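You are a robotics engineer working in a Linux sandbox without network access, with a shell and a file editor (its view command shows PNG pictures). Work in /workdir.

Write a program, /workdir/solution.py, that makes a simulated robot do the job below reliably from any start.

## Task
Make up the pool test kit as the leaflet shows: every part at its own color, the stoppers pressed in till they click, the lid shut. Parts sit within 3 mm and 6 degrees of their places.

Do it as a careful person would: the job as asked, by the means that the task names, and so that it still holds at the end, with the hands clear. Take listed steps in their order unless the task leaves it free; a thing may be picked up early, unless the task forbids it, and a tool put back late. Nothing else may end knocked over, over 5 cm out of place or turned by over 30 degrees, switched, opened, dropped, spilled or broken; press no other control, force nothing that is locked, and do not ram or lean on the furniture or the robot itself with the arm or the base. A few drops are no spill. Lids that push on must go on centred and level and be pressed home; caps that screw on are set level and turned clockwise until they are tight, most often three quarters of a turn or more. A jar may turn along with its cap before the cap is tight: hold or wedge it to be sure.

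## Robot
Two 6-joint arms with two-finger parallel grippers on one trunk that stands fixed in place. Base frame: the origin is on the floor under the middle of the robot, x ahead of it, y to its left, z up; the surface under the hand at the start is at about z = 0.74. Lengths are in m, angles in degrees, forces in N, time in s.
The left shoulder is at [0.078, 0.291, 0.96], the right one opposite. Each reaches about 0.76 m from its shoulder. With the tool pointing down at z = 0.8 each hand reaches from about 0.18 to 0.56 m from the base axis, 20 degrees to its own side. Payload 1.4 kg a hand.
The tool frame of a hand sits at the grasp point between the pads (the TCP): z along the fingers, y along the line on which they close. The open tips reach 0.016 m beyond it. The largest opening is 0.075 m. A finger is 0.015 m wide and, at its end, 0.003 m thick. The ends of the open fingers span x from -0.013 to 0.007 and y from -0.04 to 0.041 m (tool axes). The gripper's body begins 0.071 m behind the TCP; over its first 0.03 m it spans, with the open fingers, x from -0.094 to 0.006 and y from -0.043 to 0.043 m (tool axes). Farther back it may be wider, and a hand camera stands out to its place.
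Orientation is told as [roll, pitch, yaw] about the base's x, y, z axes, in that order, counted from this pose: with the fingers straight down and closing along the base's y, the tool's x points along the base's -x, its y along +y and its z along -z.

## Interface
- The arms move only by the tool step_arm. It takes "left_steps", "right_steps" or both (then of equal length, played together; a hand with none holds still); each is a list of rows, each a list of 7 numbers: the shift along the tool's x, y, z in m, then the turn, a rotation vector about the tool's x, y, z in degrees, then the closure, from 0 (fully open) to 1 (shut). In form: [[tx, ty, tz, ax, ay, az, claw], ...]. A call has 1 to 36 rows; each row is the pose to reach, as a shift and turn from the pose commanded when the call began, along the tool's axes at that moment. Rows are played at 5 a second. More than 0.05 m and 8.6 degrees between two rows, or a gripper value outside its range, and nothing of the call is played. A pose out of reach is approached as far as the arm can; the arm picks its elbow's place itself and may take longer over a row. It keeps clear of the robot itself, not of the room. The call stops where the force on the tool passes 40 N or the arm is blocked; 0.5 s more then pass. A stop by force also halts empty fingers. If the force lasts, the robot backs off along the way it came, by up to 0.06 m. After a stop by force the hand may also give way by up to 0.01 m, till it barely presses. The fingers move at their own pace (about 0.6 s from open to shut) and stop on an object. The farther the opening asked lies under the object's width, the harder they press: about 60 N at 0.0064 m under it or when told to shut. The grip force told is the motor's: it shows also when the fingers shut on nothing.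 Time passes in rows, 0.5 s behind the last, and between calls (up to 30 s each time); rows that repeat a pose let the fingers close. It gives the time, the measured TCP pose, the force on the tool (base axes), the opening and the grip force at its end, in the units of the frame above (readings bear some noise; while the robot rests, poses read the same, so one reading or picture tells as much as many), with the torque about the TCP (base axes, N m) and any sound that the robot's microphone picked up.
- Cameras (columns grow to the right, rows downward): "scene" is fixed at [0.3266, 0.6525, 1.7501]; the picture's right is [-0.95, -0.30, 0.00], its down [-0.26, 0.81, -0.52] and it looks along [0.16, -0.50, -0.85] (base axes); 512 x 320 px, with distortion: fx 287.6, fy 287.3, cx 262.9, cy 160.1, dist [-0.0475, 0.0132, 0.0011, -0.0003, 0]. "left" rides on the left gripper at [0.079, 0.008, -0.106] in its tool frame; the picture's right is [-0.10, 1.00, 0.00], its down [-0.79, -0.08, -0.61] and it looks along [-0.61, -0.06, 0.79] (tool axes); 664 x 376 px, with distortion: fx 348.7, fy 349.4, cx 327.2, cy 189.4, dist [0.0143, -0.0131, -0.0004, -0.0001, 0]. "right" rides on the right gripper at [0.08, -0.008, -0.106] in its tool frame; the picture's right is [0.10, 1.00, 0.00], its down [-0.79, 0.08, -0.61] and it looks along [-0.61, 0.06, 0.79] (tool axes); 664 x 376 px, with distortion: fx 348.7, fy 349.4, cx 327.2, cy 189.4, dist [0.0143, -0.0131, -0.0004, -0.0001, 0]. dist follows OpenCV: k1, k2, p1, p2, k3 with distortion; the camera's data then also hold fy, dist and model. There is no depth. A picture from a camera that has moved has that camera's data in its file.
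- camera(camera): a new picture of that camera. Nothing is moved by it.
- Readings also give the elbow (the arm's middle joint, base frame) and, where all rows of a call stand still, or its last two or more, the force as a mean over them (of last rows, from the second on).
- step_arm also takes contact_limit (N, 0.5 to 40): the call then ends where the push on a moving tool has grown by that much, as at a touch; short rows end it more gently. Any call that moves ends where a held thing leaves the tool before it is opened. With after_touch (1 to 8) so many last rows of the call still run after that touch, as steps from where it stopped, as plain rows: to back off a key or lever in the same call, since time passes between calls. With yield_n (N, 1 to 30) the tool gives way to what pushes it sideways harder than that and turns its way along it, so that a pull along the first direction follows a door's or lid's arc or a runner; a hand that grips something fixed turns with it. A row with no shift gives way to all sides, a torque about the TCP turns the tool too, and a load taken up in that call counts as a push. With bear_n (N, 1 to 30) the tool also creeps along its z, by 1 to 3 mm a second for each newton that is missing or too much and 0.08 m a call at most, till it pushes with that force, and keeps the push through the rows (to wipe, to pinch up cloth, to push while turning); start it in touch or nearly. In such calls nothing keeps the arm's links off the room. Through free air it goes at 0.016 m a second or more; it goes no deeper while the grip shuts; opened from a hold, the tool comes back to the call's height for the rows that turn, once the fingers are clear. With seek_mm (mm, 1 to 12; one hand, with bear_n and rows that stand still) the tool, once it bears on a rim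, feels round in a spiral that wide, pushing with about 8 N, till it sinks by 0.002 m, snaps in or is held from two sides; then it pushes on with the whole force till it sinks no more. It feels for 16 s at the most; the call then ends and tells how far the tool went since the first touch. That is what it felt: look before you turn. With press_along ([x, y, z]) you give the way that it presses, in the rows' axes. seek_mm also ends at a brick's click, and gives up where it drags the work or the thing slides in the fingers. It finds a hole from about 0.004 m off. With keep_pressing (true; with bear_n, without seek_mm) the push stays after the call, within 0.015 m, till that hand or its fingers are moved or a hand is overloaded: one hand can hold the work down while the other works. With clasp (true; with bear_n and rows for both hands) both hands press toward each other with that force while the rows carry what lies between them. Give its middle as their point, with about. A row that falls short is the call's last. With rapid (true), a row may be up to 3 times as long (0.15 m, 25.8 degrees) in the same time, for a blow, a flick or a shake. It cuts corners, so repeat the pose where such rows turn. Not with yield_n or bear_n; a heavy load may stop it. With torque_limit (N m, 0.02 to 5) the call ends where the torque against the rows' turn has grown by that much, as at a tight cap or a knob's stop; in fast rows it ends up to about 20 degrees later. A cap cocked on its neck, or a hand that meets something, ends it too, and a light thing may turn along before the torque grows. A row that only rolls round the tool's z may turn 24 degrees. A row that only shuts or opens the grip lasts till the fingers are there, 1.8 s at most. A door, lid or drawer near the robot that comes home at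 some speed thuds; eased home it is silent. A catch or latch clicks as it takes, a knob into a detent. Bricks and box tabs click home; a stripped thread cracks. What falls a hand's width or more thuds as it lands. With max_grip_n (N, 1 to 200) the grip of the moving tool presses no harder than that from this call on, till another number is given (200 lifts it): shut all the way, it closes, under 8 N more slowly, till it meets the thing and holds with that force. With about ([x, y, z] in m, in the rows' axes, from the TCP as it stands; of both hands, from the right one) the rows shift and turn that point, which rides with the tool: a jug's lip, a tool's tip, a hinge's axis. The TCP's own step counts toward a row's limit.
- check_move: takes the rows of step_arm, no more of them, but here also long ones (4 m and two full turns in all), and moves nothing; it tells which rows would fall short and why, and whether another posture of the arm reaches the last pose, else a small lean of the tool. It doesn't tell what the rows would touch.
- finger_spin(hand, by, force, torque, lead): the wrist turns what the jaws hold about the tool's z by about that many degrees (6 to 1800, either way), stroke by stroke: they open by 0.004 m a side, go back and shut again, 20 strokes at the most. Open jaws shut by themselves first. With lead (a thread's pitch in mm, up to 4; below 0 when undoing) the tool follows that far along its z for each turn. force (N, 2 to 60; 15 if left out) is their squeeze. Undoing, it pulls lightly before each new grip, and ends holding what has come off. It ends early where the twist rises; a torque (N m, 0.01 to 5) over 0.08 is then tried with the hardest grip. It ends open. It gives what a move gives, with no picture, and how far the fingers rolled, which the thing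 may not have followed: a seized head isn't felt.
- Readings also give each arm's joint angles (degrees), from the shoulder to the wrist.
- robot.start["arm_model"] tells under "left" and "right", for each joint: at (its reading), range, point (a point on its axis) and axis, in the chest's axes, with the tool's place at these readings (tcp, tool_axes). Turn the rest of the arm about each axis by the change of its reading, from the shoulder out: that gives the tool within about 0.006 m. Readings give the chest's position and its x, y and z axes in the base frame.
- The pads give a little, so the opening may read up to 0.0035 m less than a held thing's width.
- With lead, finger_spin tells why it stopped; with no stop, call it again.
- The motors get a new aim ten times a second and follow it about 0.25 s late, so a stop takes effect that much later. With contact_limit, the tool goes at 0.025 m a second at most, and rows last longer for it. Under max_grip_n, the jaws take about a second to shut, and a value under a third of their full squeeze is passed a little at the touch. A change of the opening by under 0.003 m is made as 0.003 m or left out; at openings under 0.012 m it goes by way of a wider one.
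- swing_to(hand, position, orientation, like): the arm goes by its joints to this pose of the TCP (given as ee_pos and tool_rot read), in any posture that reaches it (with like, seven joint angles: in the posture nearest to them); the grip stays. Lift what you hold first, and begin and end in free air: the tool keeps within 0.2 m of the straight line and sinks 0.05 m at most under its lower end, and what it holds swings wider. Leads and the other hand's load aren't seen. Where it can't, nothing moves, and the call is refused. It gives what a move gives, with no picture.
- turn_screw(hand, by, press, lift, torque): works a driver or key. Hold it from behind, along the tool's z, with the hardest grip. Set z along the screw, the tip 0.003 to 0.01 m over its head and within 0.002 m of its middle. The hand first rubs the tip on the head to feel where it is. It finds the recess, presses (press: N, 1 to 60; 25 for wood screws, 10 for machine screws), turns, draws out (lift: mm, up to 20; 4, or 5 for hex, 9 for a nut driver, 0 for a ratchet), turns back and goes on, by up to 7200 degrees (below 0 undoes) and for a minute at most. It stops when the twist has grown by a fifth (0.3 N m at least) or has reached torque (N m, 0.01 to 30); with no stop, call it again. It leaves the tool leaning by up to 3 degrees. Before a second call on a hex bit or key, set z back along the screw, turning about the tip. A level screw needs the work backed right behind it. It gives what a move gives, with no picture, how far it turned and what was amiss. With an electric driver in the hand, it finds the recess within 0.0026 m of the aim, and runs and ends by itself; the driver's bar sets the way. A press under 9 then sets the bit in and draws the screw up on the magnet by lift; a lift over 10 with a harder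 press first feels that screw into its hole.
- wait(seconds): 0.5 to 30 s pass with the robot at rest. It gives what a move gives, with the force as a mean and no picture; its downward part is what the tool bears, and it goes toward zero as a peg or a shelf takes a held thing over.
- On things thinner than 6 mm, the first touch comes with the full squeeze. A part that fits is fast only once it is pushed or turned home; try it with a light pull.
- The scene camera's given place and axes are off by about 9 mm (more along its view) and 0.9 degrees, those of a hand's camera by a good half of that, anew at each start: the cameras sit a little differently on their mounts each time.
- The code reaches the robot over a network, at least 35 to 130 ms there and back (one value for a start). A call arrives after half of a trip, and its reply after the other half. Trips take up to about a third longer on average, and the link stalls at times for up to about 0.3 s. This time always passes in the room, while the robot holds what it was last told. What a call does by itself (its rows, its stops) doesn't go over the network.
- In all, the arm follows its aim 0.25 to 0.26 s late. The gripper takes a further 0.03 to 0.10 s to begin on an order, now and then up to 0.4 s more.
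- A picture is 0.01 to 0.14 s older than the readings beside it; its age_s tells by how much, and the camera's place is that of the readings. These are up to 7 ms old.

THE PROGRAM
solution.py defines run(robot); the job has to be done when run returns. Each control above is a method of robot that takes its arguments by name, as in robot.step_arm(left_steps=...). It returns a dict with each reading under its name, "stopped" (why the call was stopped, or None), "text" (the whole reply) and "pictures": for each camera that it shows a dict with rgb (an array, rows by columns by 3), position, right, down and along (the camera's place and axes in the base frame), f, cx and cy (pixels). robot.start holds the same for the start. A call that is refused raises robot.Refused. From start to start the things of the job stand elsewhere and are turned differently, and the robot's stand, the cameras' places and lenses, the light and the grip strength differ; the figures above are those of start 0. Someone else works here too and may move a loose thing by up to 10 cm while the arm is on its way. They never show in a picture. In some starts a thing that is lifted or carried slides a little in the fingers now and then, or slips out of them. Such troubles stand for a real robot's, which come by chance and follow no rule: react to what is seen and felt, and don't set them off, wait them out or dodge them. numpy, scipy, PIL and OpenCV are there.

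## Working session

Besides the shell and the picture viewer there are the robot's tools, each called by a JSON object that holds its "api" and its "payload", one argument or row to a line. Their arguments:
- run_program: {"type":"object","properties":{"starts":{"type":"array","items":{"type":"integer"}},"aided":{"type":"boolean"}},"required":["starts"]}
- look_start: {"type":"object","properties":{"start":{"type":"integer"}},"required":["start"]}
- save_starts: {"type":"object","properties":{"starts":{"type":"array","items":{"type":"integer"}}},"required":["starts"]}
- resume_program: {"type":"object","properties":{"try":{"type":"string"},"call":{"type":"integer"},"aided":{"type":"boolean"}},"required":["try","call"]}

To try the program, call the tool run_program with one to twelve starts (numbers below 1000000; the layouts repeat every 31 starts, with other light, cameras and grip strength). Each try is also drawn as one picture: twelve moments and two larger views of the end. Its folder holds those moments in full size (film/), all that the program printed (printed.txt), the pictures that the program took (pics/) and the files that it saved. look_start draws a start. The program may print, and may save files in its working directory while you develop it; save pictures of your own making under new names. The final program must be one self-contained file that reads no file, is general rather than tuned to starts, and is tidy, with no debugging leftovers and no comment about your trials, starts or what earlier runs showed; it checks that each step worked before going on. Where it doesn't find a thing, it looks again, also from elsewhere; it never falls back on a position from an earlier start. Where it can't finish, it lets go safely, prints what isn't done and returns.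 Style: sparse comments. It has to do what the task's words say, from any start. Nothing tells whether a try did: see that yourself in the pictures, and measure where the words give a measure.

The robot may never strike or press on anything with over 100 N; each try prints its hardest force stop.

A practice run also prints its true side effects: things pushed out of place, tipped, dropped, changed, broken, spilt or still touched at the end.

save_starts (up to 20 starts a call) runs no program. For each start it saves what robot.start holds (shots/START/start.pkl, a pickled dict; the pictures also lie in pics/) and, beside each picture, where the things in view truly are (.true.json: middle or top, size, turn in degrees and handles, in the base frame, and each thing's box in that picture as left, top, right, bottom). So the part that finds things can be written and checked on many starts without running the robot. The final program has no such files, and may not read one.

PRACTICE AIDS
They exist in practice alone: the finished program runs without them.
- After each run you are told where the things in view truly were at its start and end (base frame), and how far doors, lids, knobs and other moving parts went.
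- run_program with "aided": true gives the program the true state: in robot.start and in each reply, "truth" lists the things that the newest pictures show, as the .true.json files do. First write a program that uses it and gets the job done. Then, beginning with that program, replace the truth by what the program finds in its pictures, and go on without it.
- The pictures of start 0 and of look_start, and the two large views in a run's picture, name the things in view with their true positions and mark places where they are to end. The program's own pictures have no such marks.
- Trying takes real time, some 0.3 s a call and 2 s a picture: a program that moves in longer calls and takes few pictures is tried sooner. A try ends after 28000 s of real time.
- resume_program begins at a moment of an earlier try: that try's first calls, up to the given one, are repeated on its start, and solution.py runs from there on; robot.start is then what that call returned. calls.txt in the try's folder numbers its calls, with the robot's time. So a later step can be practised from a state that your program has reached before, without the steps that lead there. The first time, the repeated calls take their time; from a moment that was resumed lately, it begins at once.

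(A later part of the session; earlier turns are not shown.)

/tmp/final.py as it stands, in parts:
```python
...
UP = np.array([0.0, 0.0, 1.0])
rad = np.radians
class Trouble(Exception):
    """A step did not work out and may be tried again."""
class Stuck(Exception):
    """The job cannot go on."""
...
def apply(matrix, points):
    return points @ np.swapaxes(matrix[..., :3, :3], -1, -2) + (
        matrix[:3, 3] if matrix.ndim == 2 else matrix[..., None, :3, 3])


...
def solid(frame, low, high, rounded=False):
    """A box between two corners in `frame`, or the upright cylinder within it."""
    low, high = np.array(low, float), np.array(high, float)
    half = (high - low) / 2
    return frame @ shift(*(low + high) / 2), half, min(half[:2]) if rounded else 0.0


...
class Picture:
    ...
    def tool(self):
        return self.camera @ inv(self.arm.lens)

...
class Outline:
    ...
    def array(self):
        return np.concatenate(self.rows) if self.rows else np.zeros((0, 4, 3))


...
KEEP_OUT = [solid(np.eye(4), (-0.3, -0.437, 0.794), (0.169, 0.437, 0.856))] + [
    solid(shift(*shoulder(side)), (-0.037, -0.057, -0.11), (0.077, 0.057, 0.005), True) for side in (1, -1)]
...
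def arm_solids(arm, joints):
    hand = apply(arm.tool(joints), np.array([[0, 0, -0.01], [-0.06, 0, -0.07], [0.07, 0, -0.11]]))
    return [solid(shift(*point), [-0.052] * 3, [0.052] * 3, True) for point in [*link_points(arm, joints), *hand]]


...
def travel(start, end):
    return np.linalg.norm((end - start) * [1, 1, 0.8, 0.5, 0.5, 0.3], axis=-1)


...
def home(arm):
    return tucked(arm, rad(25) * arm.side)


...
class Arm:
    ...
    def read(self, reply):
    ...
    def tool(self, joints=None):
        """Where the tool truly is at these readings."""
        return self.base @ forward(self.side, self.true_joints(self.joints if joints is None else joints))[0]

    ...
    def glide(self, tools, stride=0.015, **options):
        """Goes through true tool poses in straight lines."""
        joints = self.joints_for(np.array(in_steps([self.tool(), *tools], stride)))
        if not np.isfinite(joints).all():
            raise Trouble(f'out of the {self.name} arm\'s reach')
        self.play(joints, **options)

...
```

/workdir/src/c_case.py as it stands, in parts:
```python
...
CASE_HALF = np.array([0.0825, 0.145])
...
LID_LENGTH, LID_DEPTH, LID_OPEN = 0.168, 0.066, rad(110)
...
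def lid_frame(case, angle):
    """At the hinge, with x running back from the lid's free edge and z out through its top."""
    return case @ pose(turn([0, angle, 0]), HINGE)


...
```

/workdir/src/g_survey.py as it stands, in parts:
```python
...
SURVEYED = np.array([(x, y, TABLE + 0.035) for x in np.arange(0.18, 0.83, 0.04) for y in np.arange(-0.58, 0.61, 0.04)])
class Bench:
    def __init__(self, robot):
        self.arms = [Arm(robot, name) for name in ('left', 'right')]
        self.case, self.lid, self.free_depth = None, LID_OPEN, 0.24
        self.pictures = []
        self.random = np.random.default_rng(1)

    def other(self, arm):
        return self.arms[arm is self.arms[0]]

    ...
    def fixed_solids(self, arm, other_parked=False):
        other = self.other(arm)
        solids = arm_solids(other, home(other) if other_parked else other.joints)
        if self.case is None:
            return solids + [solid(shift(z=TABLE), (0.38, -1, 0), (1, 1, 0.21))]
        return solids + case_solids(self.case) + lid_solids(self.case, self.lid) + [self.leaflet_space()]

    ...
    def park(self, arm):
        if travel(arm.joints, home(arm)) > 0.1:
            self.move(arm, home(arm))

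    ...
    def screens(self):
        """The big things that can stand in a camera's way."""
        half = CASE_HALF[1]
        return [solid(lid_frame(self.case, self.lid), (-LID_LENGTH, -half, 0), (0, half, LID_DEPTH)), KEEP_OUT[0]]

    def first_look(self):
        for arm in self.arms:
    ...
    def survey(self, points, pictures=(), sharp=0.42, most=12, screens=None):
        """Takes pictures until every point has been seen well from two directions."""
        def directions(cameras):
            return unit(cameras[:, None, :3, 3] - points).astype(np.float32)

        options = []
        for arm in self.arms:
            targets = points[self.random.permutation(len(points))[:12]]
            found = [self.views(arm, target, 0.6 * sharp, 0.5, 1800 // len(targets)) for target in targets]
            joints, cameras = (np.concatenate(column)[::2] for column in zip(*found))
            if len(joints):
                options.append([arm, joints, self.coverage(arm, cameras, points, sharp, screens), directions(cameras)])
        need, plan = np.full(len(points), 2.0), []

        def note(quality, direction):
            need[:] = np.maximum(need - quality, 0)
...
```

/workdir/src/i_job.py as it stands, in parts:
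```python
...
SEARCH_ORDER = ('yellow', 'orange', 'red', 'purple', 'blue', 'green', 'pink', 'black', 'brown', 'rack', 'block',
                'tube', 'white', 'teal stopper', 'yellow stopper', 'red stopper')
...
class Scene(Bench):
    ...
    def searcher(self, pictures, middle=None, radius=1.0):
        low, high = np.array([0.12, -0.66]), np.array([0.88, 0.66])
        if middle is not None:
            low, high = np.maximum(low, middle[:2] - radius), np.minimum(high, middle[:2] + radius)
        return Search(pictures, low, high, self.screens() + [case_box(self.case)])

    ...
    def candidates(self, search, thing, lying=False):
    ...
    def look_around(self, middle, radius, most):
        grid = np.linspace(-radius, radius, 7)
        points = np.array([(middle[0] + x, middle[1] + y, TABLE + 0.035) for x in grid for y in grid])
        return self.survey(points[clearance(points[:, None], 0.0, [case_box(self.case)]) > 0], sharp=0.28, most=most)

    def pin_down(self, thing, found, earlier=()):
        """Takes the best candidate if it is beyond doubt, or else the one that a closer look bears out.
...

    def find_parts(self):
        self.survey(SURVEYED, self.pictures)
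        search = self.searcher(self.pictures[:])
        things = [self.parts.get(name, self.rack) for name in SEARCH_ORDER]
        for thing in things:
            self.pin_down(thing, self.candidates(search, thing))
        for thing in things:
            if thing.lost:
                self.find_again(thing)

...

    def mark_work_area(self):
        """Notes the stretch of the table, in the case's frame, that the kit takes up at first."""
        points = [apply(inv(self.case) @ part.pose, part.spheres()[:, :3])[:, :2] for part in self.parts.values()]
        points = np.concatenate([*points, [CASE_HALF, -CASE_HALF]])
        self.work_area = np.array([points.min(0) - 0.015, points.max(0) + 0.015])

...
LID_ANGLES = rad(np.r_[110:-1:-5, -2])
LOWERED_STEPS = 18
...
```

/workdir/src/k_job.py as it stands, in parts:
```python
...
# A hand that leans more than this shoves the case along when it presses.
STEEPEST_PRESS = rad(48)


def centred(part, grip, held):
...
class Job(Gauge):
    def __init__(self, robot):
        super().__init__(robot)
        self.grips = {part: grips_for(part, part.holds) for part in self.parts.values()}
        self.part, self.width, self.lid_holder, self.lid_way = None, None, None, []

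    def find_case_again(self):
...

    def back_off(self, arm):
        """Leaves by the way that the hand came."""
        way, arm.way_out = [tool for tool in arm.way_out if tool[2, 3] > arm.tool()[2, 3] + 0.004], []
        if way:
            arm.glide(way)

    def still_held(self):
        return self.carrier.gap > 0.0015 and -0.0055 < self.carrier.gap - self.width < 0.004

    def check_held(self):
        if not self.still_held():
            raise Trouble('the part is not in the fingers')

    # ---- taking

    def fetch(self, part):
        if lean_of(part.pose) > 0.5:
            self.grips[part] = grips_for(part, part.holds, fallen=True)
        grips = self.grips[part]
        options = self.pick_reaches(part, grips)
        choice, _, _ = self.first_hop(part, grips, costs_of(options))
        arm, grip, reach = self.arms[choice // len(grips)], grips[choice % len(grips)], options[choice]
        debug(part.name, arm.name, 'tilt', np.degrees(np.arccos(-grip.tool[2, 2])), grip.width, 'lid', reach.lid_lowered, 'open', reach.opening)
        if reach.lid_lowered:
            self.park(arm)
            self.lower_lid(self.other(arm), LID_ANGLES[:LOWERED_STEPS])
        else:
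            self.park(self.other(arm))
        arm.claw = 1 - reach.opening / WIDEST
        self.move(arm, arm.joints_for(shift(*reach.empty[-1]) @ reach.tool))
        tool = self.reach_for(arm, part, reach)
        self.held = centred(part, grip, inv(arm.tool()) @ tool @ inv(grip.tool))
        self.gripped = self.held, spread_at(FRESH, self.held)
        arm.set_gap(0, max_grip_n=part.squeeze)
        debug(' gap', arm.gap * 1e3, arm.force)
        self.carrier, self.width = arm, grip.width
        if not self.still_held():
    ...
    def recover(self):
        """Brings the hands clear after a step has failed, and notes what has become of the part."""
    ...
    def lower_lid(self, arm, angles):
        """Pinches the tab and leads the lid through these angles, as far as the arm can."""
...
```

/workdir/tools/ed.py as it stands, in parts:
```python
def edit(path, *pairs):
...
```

```bash
cd /workdir/tools && cat ed.py && cat > e.py <<'EOF'
from ed import edit
edit('src/g_survey.py',
 ("        self.case, self.lid, self.free_depth = None, LID_OPEN, 0.24\n",
  "        self.case, self.lid, self.lid_holder, self.free_depth = None, LID_OPEN, None, 0.24\n"),
 ("        solids = arm_solids(other, home(other) if other_parked else other.joints)\n",
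  "        solids = arm_solids(other, home(other) if other_parked and not self.lid_holder else other.joints)\n"),
 ("        if travel(arm.joints, home(arm)) > 0.1:\n",
  "        if arm is not self.lid_holder and travel(arm.joints, home(arm)) > 0.1:\n"),
 ("""        half = CASE_HALF[1]
        return [solid(lid_frame(self.case, self.lid), (-LID_LENGTH, -half, 0), (0, half, LID_DEPTH)), KEEP_OUT[0]]
""", """        half = CASE_HALF[1]
        return [solid(lid_frame(self.case, self.lid), (-LID_LENGTH, -half, 0), (0, half, LID_DEPTH)), KEEP_OUT[0],
                *(arm_solids(self.lid_holder, self.lid_holder.joints) if self.lid_holder else ())]
"""),
 ("""        options = []
        for arm in self.arms:
            targets""", """        options = []
        for arm in [self.other(self.lid_holder)] if self.lid_holder else self.arms:
            targets"""))
s=open('/workdir/src/i_job.py').read()
a=s.index("    def find_parts(self):");b=s.index("    def mark_work_area(self):")
edit('src/i_job.py',(s[a:b],'''    def look_for(self, thing):
        """Looks near where the thing was last, then ever farther."""
        thing.lost, thing.sunk, pictures = True, False, []
        for radius in (1.0, 1.0) if thing.pose is None else (0.12, 0.25, 1.0):
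            if radius < 1:
                middle = apply(thing.pose, thing.height / 2 * UP)
                pictures += self.look_around(middle, radius, 6)
                search = self.searcher(pictures, middle, radius + 0.1)
            else:
                pictures += self.survey(SURVEYED)
                search = self.searcher(pictures)
            self.pin_down(thing, self.candidates(search, thing, True), pictures)
            if not thing.lost:
                return

'''))
edit('src/k_job.py',
 ("        self.part, self.width, self.lid_holder, self.lid_way = None, None, None, []\n",
  '''        self.part, self.width, self.lid_way = None, None, []

    # ---- finding

    def find_parts(self):
        self.survey(SURVEYED, self.pictures)
        search = self.searcher(self.pictures[:])
        things = [self.parts.get(name, self.rack) for name in SEARCH_ORDER]
        for thing in things:
            self.pin_down(thing, self.candidates(search, thing))
        for thing in things:
            if thing.lost:
                self.find_again(thing)

    def find_again(self, part):
        thing = self.rack if part in self.rack.members else part
        self.look_for(thing)
        for arm in self.arms:
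            if thing.lost:
                self.look_behind_lid(arm, thing)
        if thing.lost:
            raise Stuck(f'the {thing.name} was not found')
        part.sought = True

    def look_behind_lid(self, arm, thing):
        """This hand looks at what the open lid hides, while the other holds it lowered."""
        points = apply(self.case, BEHIND_LID)
        with contextlib.suppress(Trouble):
            self.park(arm)
            self.lower_lid(self.other(arm), LID_ANGLES[:LOWERED_STEPS])
            pictures = self.survey(points, sharp=0.28, most=5)
            self.pin_down(thing, self.candidates(self.searcher(pictures, points.mean(0), 0.22), thing, True), pictures)
        self.recover()
'''),
 ('''    def back_off(self, arm):
        """Leaves by the way that the hand came."""
        way, arm.way_out = [tool for tool in arm.way_out if tool[2, 3] > arm.tool()[2, 3] + 0.004], []
        if way:
            arm.glide(way)

    def still_held(self):
        return self.carrier.gap > 0.0015 and -0.0055 < self.carrier.gap - self.width < 0.004

    def check_held(self):
        if not self.still_held():
            raise Trouble('the part is not in the fingers')

    # ---- taking

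''','''    # ---- taking

    def back_off(self, arm):
        """Leaves by the way that the hand came."""
        way, arm.way_out = [tool for tool in arm.way_out if tool[2, 3] > arm.tool()[2, 3] + 0.004], []
        if way:
            arm.glide(way)

    def still_held(self):
        return self.carrier.gap > 0.0015 and -0.0055 < self.carrier.gap - self.width < 0.004

    def check_held(self):
        if not self.still_held():
            raise Trouble('the part is not in the fingers')

'''),
 ("STEEPEST_PRESS = rad(48)\n", "STEEPEST_PRESS = rad(48)\nBEHIND_LID = np.array([(x, y, 0.035) for x in np.linspace(0.15, 0.27, 5) for y in np.linspace(-0.16, 0.16, 9)])\n"))
EOF
python3 e.py && cd .. && ./build.sh dev/none.py && cat dev/util.py | head -120; cat dev/none.py dev/short.py; cat final.sh build.sh
```

```text
def edit(path, *pairs):
    path='/workdir/'+path
    s=open(path).read()
    for a,b in pairs:
        if isinstance(a,tuple):
            i=s.index(a[0]); j=s.index(a[1],i) if a[1] else len(s); s=s[:i]+b+s[j:]
        else:
            assert s.count(a)==1,(path,a,s.count(a)); s=s.replace(a,b)
    open(path,'w').write(s)
import pickle, time, sys, types, traceback, os
np.set_printoptions(precision=2, suppress=True, linewidth=190)
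SPY=None
def debug(*a):
    t=' '.join(str(np.round(x,3) if isinstance(x,(float,np.floating)) else x) for x in a)
    if SPY: open('debug.txt','a').write(f'[{SPY.n} {time.process_time():.0f}s] {t}\n')
    else: sys.stdout.write(t+'\n')
def print(*a,_p=print,**k):
    _p(*a,**k)
    if SPY: debug('!!',*a)
def extras(r): return {k:v for k,v in r.items() if not k.startswith(('left_','right_','chest')) and 'allow' not in k and k not in('text','pictures','truth','time_s') and v is not None}
def draw(tag,p,fits):
    if SPY is None: return
    im=cv2.resize(np.ascontiguousarray(p.rgb[...,::-1]),None,fx=2,fy=2,interpolation=cv2.INTER_CUBIC)
    for f in fits:
        if f is None: continue
        for u,m in zip(p.project(apply(f.pose,f.edges[:,0])),f.miss): cv2.circle(im,tuple((2*u+.5).round().astype(int)),1,(0,255,0) if abs(m)<.9 else (255,0,255),-1)
    cv2.imwrite(f'd{SPY.n:04d}_{tag}.jpg',im[::-1,::-1],[cv2.IMWRITE_JPEG_QUALITY,80])
class Spy:
    def __init__(s,robot,n=0):
        global SPY; SPY=s
        s.r=robot; s.start=robot.start; s.Refused=robot.Refused; s.log=[]; s.last=robot.start; s.n=n; s.truth={}; s.marks={}; s.moves=[]
    def __getattr__(s,k):
        def call(**kw):
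            s.n+=1; r=getattr(s.r,k)(**kw)
            for t in r.get('truth') or []: s.truth[t['name']]=t
            if k=='camera':
                d=dict(r['pictures'][kw['camera']]); d['rgb']=cv2.imencode('.png',np.asarray(d['rgb']))[1]
                s.log.append(dict(h=kw['camera'],n=s.n,r={a:b for a,b in s.last.items() if a not in('pictures','text')},pic=d,truth=r.get('truth')))
            elif 'left_ee_pos' in r: s.last=r; s.moves.append((s.n,k,kw,{a:b for a,b in r.items() if a not in('pictures','text','truth')}))
            return r
        return call
    def mark(s,j):
        s.marks[s.n]=pickle.dumps(state_of(j))
    def save(s,**kw):
        pickle.dump(dict(log=s.log,start=dict(s.start),truth=s.truth,marks=s.marks,moves=s.moves,**kw),open('log.pkl','wb'))
def plain(o): return {k:v for k,v in vars(o).items() if isinstance(v,(np.ndarray,float,int,bool,type(None)))}
PART_STATE=('pose','placed','lost','sought','sunk')
def state_of(j):
    return dict(job=plain(j),arms=[plain(a) for a in j.arms],parts={p.name:{k:getattr(p,k) for k in PART_STATE} for p in(*j.parts.values(),j.rack)},members=[p.name for p in j.rack.members])
def restore(j,st):
    vars(j).update(st['job'])
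    for a,d in zip(j.arms,st['arms']): vars(a).update(d)
    for p in(*j.parts.values(),j.rack): vars(p).update(st['parts'][p.name])
    j.rack.members={p:v for p,v in j.rack.members.items() if p.name in st['members']}
    w=getattr(j,'work_area',None)
    if w is not None and w.ndim==3:
        w=apply(inv(j.case),np.c_[w[:,0],np.full(len(w),TABLE)])[:,:2];j.work_area=np.array([w.min(0)-.015,w.max(0)+.015])
def resumed(robot,run,n):
    L=pickle.load(open(f'/workdir/runs/{run}/log.pkl','rb'))
    spy=Spy(robot,n);j=Job(types.SimpleNamespace(start=L['start']))
    if n in L.get('marks',{}): restore(j,pickle.loads(L['marks'][n]))
    else:
        for a,e in zip(j.arms,L['errors']): a.base,a.sag,a.zeros,a.lens=e[:4];a.claw=1
        j.case=L['case']
        for e in L['log']:
            a=j.arms[e['h']=='right'];a.read(e['r']);d=dict(e['pic']);d['rgb']=cv2.imdecode(d['rgb'],1);j.pictures.append(Picture(d,a))
        j.balance_colours();j.find_parts()
    if not j.pictures:
        for a in j.arms:
            e=[e for e in L['log'] if e['h']==a.name][1];a.read(e['r']);d=dict(e['pic']);d['rgb']=cv2.imdecode(d['rgb'],1);j.pictures.append(Picture(d,a))
    for a in j.arms:
        a.robot=spy;a.read(robot.start)
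        b=Arm(types.SimpleNamespace(start=L['start']),a.name)
        for m,k,kw,r in L['moves']:
            rows=kw.get(a.name+'_steps')
            if m<=n and rows: b.read(r);b.aim=b.reading() if r['stopped'] else b.aim@step(np.r_[rows[-1][:3],rad(rows[-1][3:6])])
        a.aim=b.aim
    spy.start=L['start'];spy.mark(j)
    return spy,j
def finish(spy,j): spy.mark(j);spy.save(case=j.case,errors=[(a.base,a.sag,a.zeros,a.lens) for a in j.arms])
VERBOSE=False
def true_of(part):
    for t in [t for e in SPY.log[:-3:-1] for t in e['truth'] or []]:
        n=t['name'].replace(' reagent bottle','').replace('large ','').replace(' color slide',' slide').replace('twin comparator ','').replace('sample ','')
        if n==part.name: return f"true {t['centre']} tilt {t.get('tilt')} z {t.get('foot_top_z')}"
    return ''
def on_plane(self, pixels, height):
    flat = (np.asarray(pixels, float) - self.centre) / self.focal
    r2 = (flat ** 2).sum(-1, keepdims=True)
    flat = flat / (1 + self.dist[0] * r2 + self.dist[1] * r2 ** 2)
    rays = np.concatenate([flat, np.ones_like(r2)], -1) @ self.camera[:3, :3].T
    return self.eye + rays * (height - self.eye[2]) / np.minimum(rays[..., 2:], -1e-3)

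Picture.on_plane=on_plane
SKIP=()
SKIP=('yellow','black','orange','red','blue','green','pink')
#!/bin/bash
cd /workdir; cat src/*.py | grep -vE '^ *(debug|draw)\(|# dev$' | python3 -c "import sys;sys.stdout.write(sys.stdin.read().rstrip()+'\n')" > ${1:-solution.py}; python3 tools/lint.py ${1:-solution.py}
#!/bin/bash
cd /workdir; cat src/*.py ${1:+dev/util.py} $@ > solution.py; python3 -c "import solution" 
```

{"api": "run_program", "payload": {
  "starts": [57],
  "aided": true
}}

```text
start 57: the program ran to its end; ended at 1471 s after 775 calls; force stops 0; side effects: none; picture: runs/061_start57/film.png
truly, at the start (base frame, m): green reagent bottle middle [0.489, 0.326, 0.782], turned 65.0 degrees; red reagent bottle middle [0.305, -0.138, 0.782], turned 132.0 degrees; purple reagent bottle middle [0.532, 0.111, 0.782], turned 143.0 degrees; yellow reagent bottle middle [0.384, 0.184, 0.782], turned -101.0 degrees; black reagent bottle middle [0.449, 0.168, 0.782], turned 12.0 degrees; blue reagent bottle middle [0.575, 0.183, 0.782], turned -124.0 degrees; pink reagent bottle middle [0.508, 0.248, 0.782], turned 169.0 degrees; orange reagent bottle middle [0.508, 0.178, 0.782], turned 2.0 degrees; large brown reagent bottle middle [0.625, -0.132, 0.788], turned 13.0 degrees; large white reagent bottle middle [0.321, -0.521, 0.788], turned 9.0 degrees; twin comparator block middle [0.691, -0.373, 0.78], turned 97.0 degrees; red color slide middle [0.595, -0.369, 0.79], turned -120.0 degrees; yellow color slide middle [0.62, -0.325, 0.79], turned -120.0 degrees; sample tube middle [0.344, -0.29, 0.778], turned 152.0 degrees; stirrer middle [0.572, -0.413, 0.792], turned -120.0 degrees; red stopper middle [0.41, -0.28, 0.751], turned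 71.0 degrees
truly, at the end (base frame, m): green reagent bottle middle [0.439, -0.003, 0.786], turned 25.0 degrees; red reagent bottle middle [0.49, 0.042, 0.786], turned 132.0 degrees; purple reagent bottle middle [0.439, -0.096, 0.786], turned 162.0 degrees; yellow reagent bottle middle [0.491, -0.094, 0.786], turned -131.0 degrees; black reagent bottle middle [0.491, -0.049, 0.786], turned -8.0 degrees; blue reagent bottle middle [0.439, -0.05, 0.786], turned -154.0 degrees; pink reagent bottle middle [0.44, 0.043, 0.786], turned 119.0 degrees; orange reagent bottle middle [0.492, -0.004, 0.786], turned -29.0 degrees; large brown reagent bottle middle [0.489, -0.14, 0.792], turned -27.0 degrees; large white reagent bottle middle [0.488, -0.19, 0.792], turned 99.0 degrees; twin comparator block middle [0.384, -0.074, 0.784], turned -90.0 degrees; red color slide middle [0.384, -0.059, 0.796], turned -90.0 degrees; yellow color slide middle [0.384, -0.089, 0.796], turned -90.0 degrees; sample tube middle [0.437, -0.14, 0.782], turned 174.0 degrees; stirrer middle [0.437, -0.191, 0.79], turned -91.0 degrees; red stopper middle [0.384, -0.034, 0.827], turned 151.0 degrees
red: the case was not where it had been.
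The kit is made up and its lid is shut.
```

```bash
cd /workdir && cat tools/lg.sh; grep -n -E "survey|candidates brown|closer|tab|led|raised|released|!!|^\[[0-9]+ [0-9]+s\] brown" runs/061_start57/debug.txt | cut -c1-200 | head -60
```

```text
#!/bin/bash
# lg.sh run from to (line numbers)
f=/workdir/runs/$1/debug.txt; [ -f $f ] || f=/workdir/runs/$1/printed.txt
sed -n "$2,$3p" $f | sed -E 's/\[ +/[/g; s/ +/ /g; s/ [0-9]+s\]/]/; s/\{\}//; s/(\.[0-9])[0-9]([] ])/\1\2/g' | cut -c1-${4:-150}
6:[62 13s] survey 8 0.163 0.061
12:[88 18s] survey 2 0.0 0.0
13:[95 19s]  closer ['0.79 0.579,0.178 0']
17:[95 20s] survey 2 0.0 0.0
18:[101 21s] survey 2 0.0 0.0
19:[107 21s] survey 2 0.0 0.0
20:[113 22s]  closer ['0.25 0.462,0.150 0', '0.24 0.189,0.459 0', '0.35 0.221,0.407 0']
21:[113 30s]  candidates brown ['0.08 0.346,-0.653 0', '0.07 0.527,-0.267 0', '0.07 0.360,-0.602 0']
22:[113 30s]  closer []
30:[113 50s] survey 12 0.253 0.098
31:[150 64s]  candidates brown ['0.17 0.411,0.123 2', '0.14 0.630,-0.312 2', '0.11 0.471,0.189 0']
32:[150 64s]  closer []
33:[150 64s] survey 12 0.133 0.057
34:[188 91s]  candidates brown ['0.14 0.471,0.189 0', '0.10 0.632,-0.310 2', '0.09 0.559,-0.360 0']
35:[188 91s]  closer []
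36:[191 92s]  tab 0.05 18
37:[193 92s]  led 0.05 [-4.2  -1.2  -1.97] [ 1.1 -0.4 -0.2] {}
38:[193 92s] survey 5 0.378 0.089
39:[208 96s]  candidates brown ['0.78 0.626,-0.135 0', '0.58 0.621,-0.123 0', '0.35 0.642,-0.196 2']
40:[210 96s]  raised 0.05 [0.69 1.07 1.24] [-8.7 -5.  -2.8] {}
41:[212 96s]  released 
102:[307 113s] !! red: the case was not where it had been.
133:[349 118s] brown right tilt 55.0 0.026 lid True open 0.05
134:[353 118s]  tab 0.05 18
135:[355 118s]  led 0.05 [-2.18  0.78 -1.27] [ 2.  -0.7 -1. ] {}
140:[368 119s]  raised 0.05 [ 0.47 -1.76 -0.35] [-3.4  2.   0.1] {}
141:[370 119s]  released 
293:[580 173s]  tab 0.05 18
294:[582 173s]  led 0.05 [-3.21  0.86  1.32] [1.7 0.4 0.5] {}
299:[595 175s]  raised 0.05 [-1.4  -0.89  1.31] [-3.1  3.1 -0.2] {}
300:[597 175s]  released 
435:[751 197s] survey 3 0.0 0.0
440:[765 198s]  tab 0.05 24
441:[767 198s]  led 0.05 [-4.4  -1.69 -7.72] [-0.7 -1.2  5.6] {}
442:[769 198s]  released 
443:[774 198s]  tab 0.0 0.917 66 [ 0.08 -2.47 -1.17  4.63 -0.33 -0.15] true [0.437, -0.191, 0.79] tilt 0 z [0.744, 0.836]
444:[774 198s] !! The kit is made up and its lid is shut.
```

View /workdir/runs/061_start57/film.png

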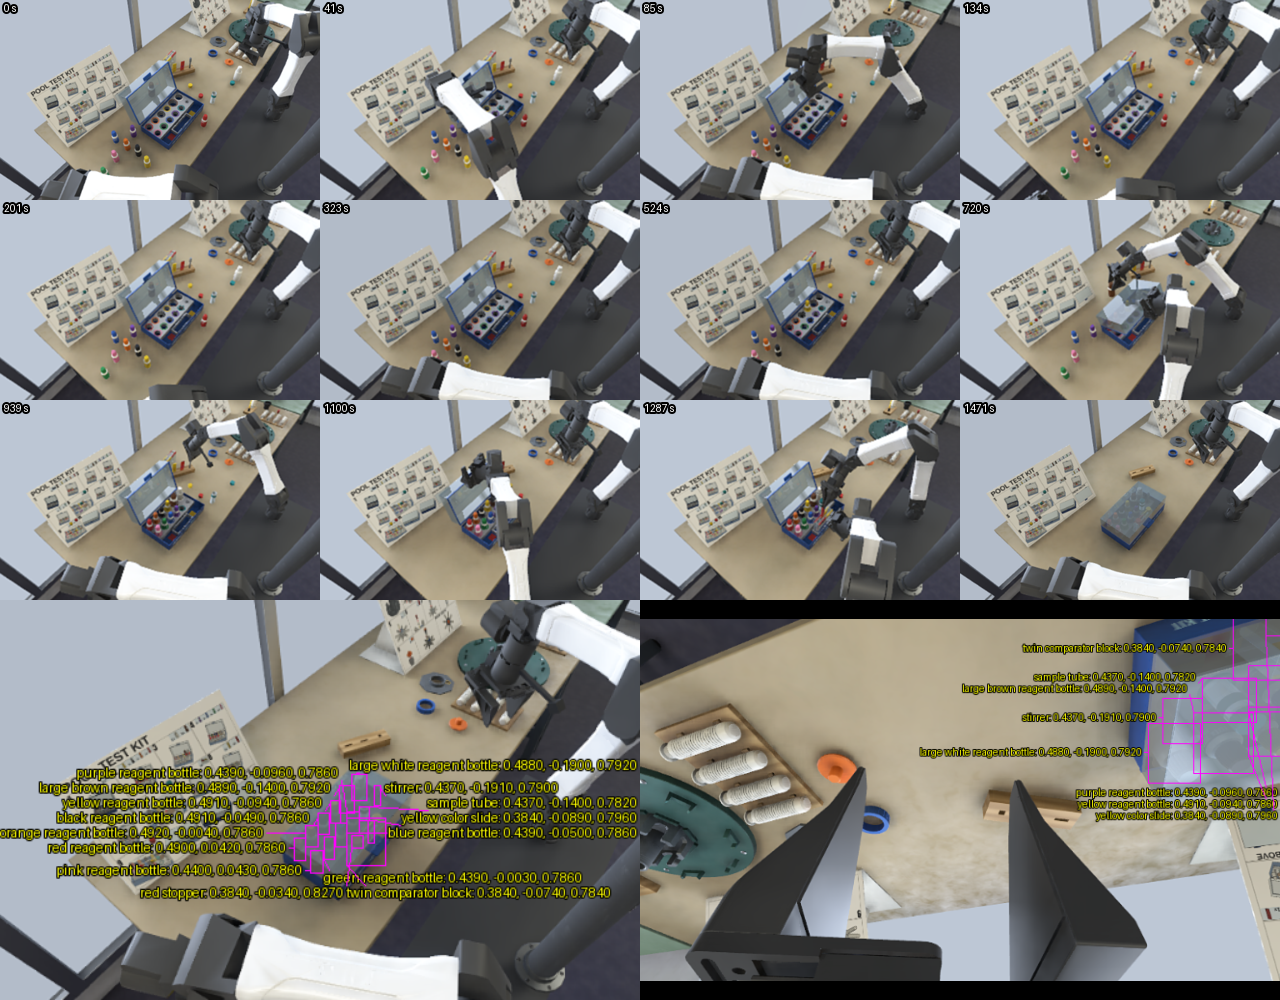

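```bash
cd /workdir && tools/lg.sh 061_start57 92 116
```

```text
[290] done 0.638 [(41, np.int64(64))] [0.0 -0.3 1.2 1.0 3.0 0. ] true [0.492, -0.004, 0.786] tilt 0 z [0.744, 0.829]
[290] plan 0.583 entry 0.001 own 0.0 station 0 1
[290] red left tilt 25.0 0.026 lid False open 0.05
[293] seen 0.8 91 [0.0 -0.9 1.2 -1.6 2.5 -0.0]
[296] seen 0.706 77 [0.9 -0.1 -0.3 1.5 -0.4 -1.1]
[297] gap 25.2 [0. 2.1 0.1]
[300] held 0.569 62 -0.051 [-0.0 0.3 -0.0 6.5 0.1 -1.5] true [0.307, -0.139, 0.891] tilt 0 z [0.849, 0.934]
[300] plan 0.681 entry 0.0 own 0.0 station 0 1
[304] held 0.569 62 -0.054 [-0.3 0.0 0.1 2.4 -0.4 -0.6] true [0.494, 0.046, 0.832] tilt 0 z [0.79, 0.875]
[304] case left 0.3 70 [1.4 -0.7 -0.2 0.1 -2.2 0.4]
[307] !! red: the case was not where it had been.
[310] held 0.661 72 -0.096 [0.0 0.2 -0.2 5.9 2.8 -1.5 ] true [0.494, 0.045, 0.892] tilt 0 z [0.849, 0.934]
[310] plan 0.606 entry 0.0 own 0.0 station 0 1
[314] held 0.596 65 -0.002 [-0.2 0.1 0.0 3.7 -1.5 -0.9] true [0.49, 0.044, 0.832] tilt 0 z [0.789, 0.874]
[314] case left 0.876 184 [0.0 0.4 0.1 0.4 1.9 0.5]
[314] rel [-0.0 -0.1 45.4 -0.4 -7.5 1.6]
[317] held 0.569 62 -0.057 [-0.2 0.2 0.0 4.6 -0.5 -1.1] true [0.491, 0.043, 0.818] tilt 0 z [0.775, 0.8]
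[317] case left 0.755 160 [-0.5 -0.4 0.1 0.8 0.9 -1.5]
[317] rel [0.2 0.1 31.3 -1.3 -0.2 -2.1]
[318] dab (0, 0) [-0.6 -1.2 -9.9] [-0.1 0.8 0.8]
[319] down [-0.3 0.4 0.0] [0.8 0.7 3.9]
[324] case left 0.971 199 [1. 1. 0.1 0.7 0.5 2.2]
[324] done 0.783 [(51, np.int64(64))] [-0.5 -0.2 0.9 1.7 -4.5 0. ] true [0.49, 0.042, 0.786] tilt 0 z [0.744, 0.829]
[324] plan 0.261 entry 0.012 own 0.0 station 0 1
[324] white right tilt 15.0 0.036 lid False open 0.06
```

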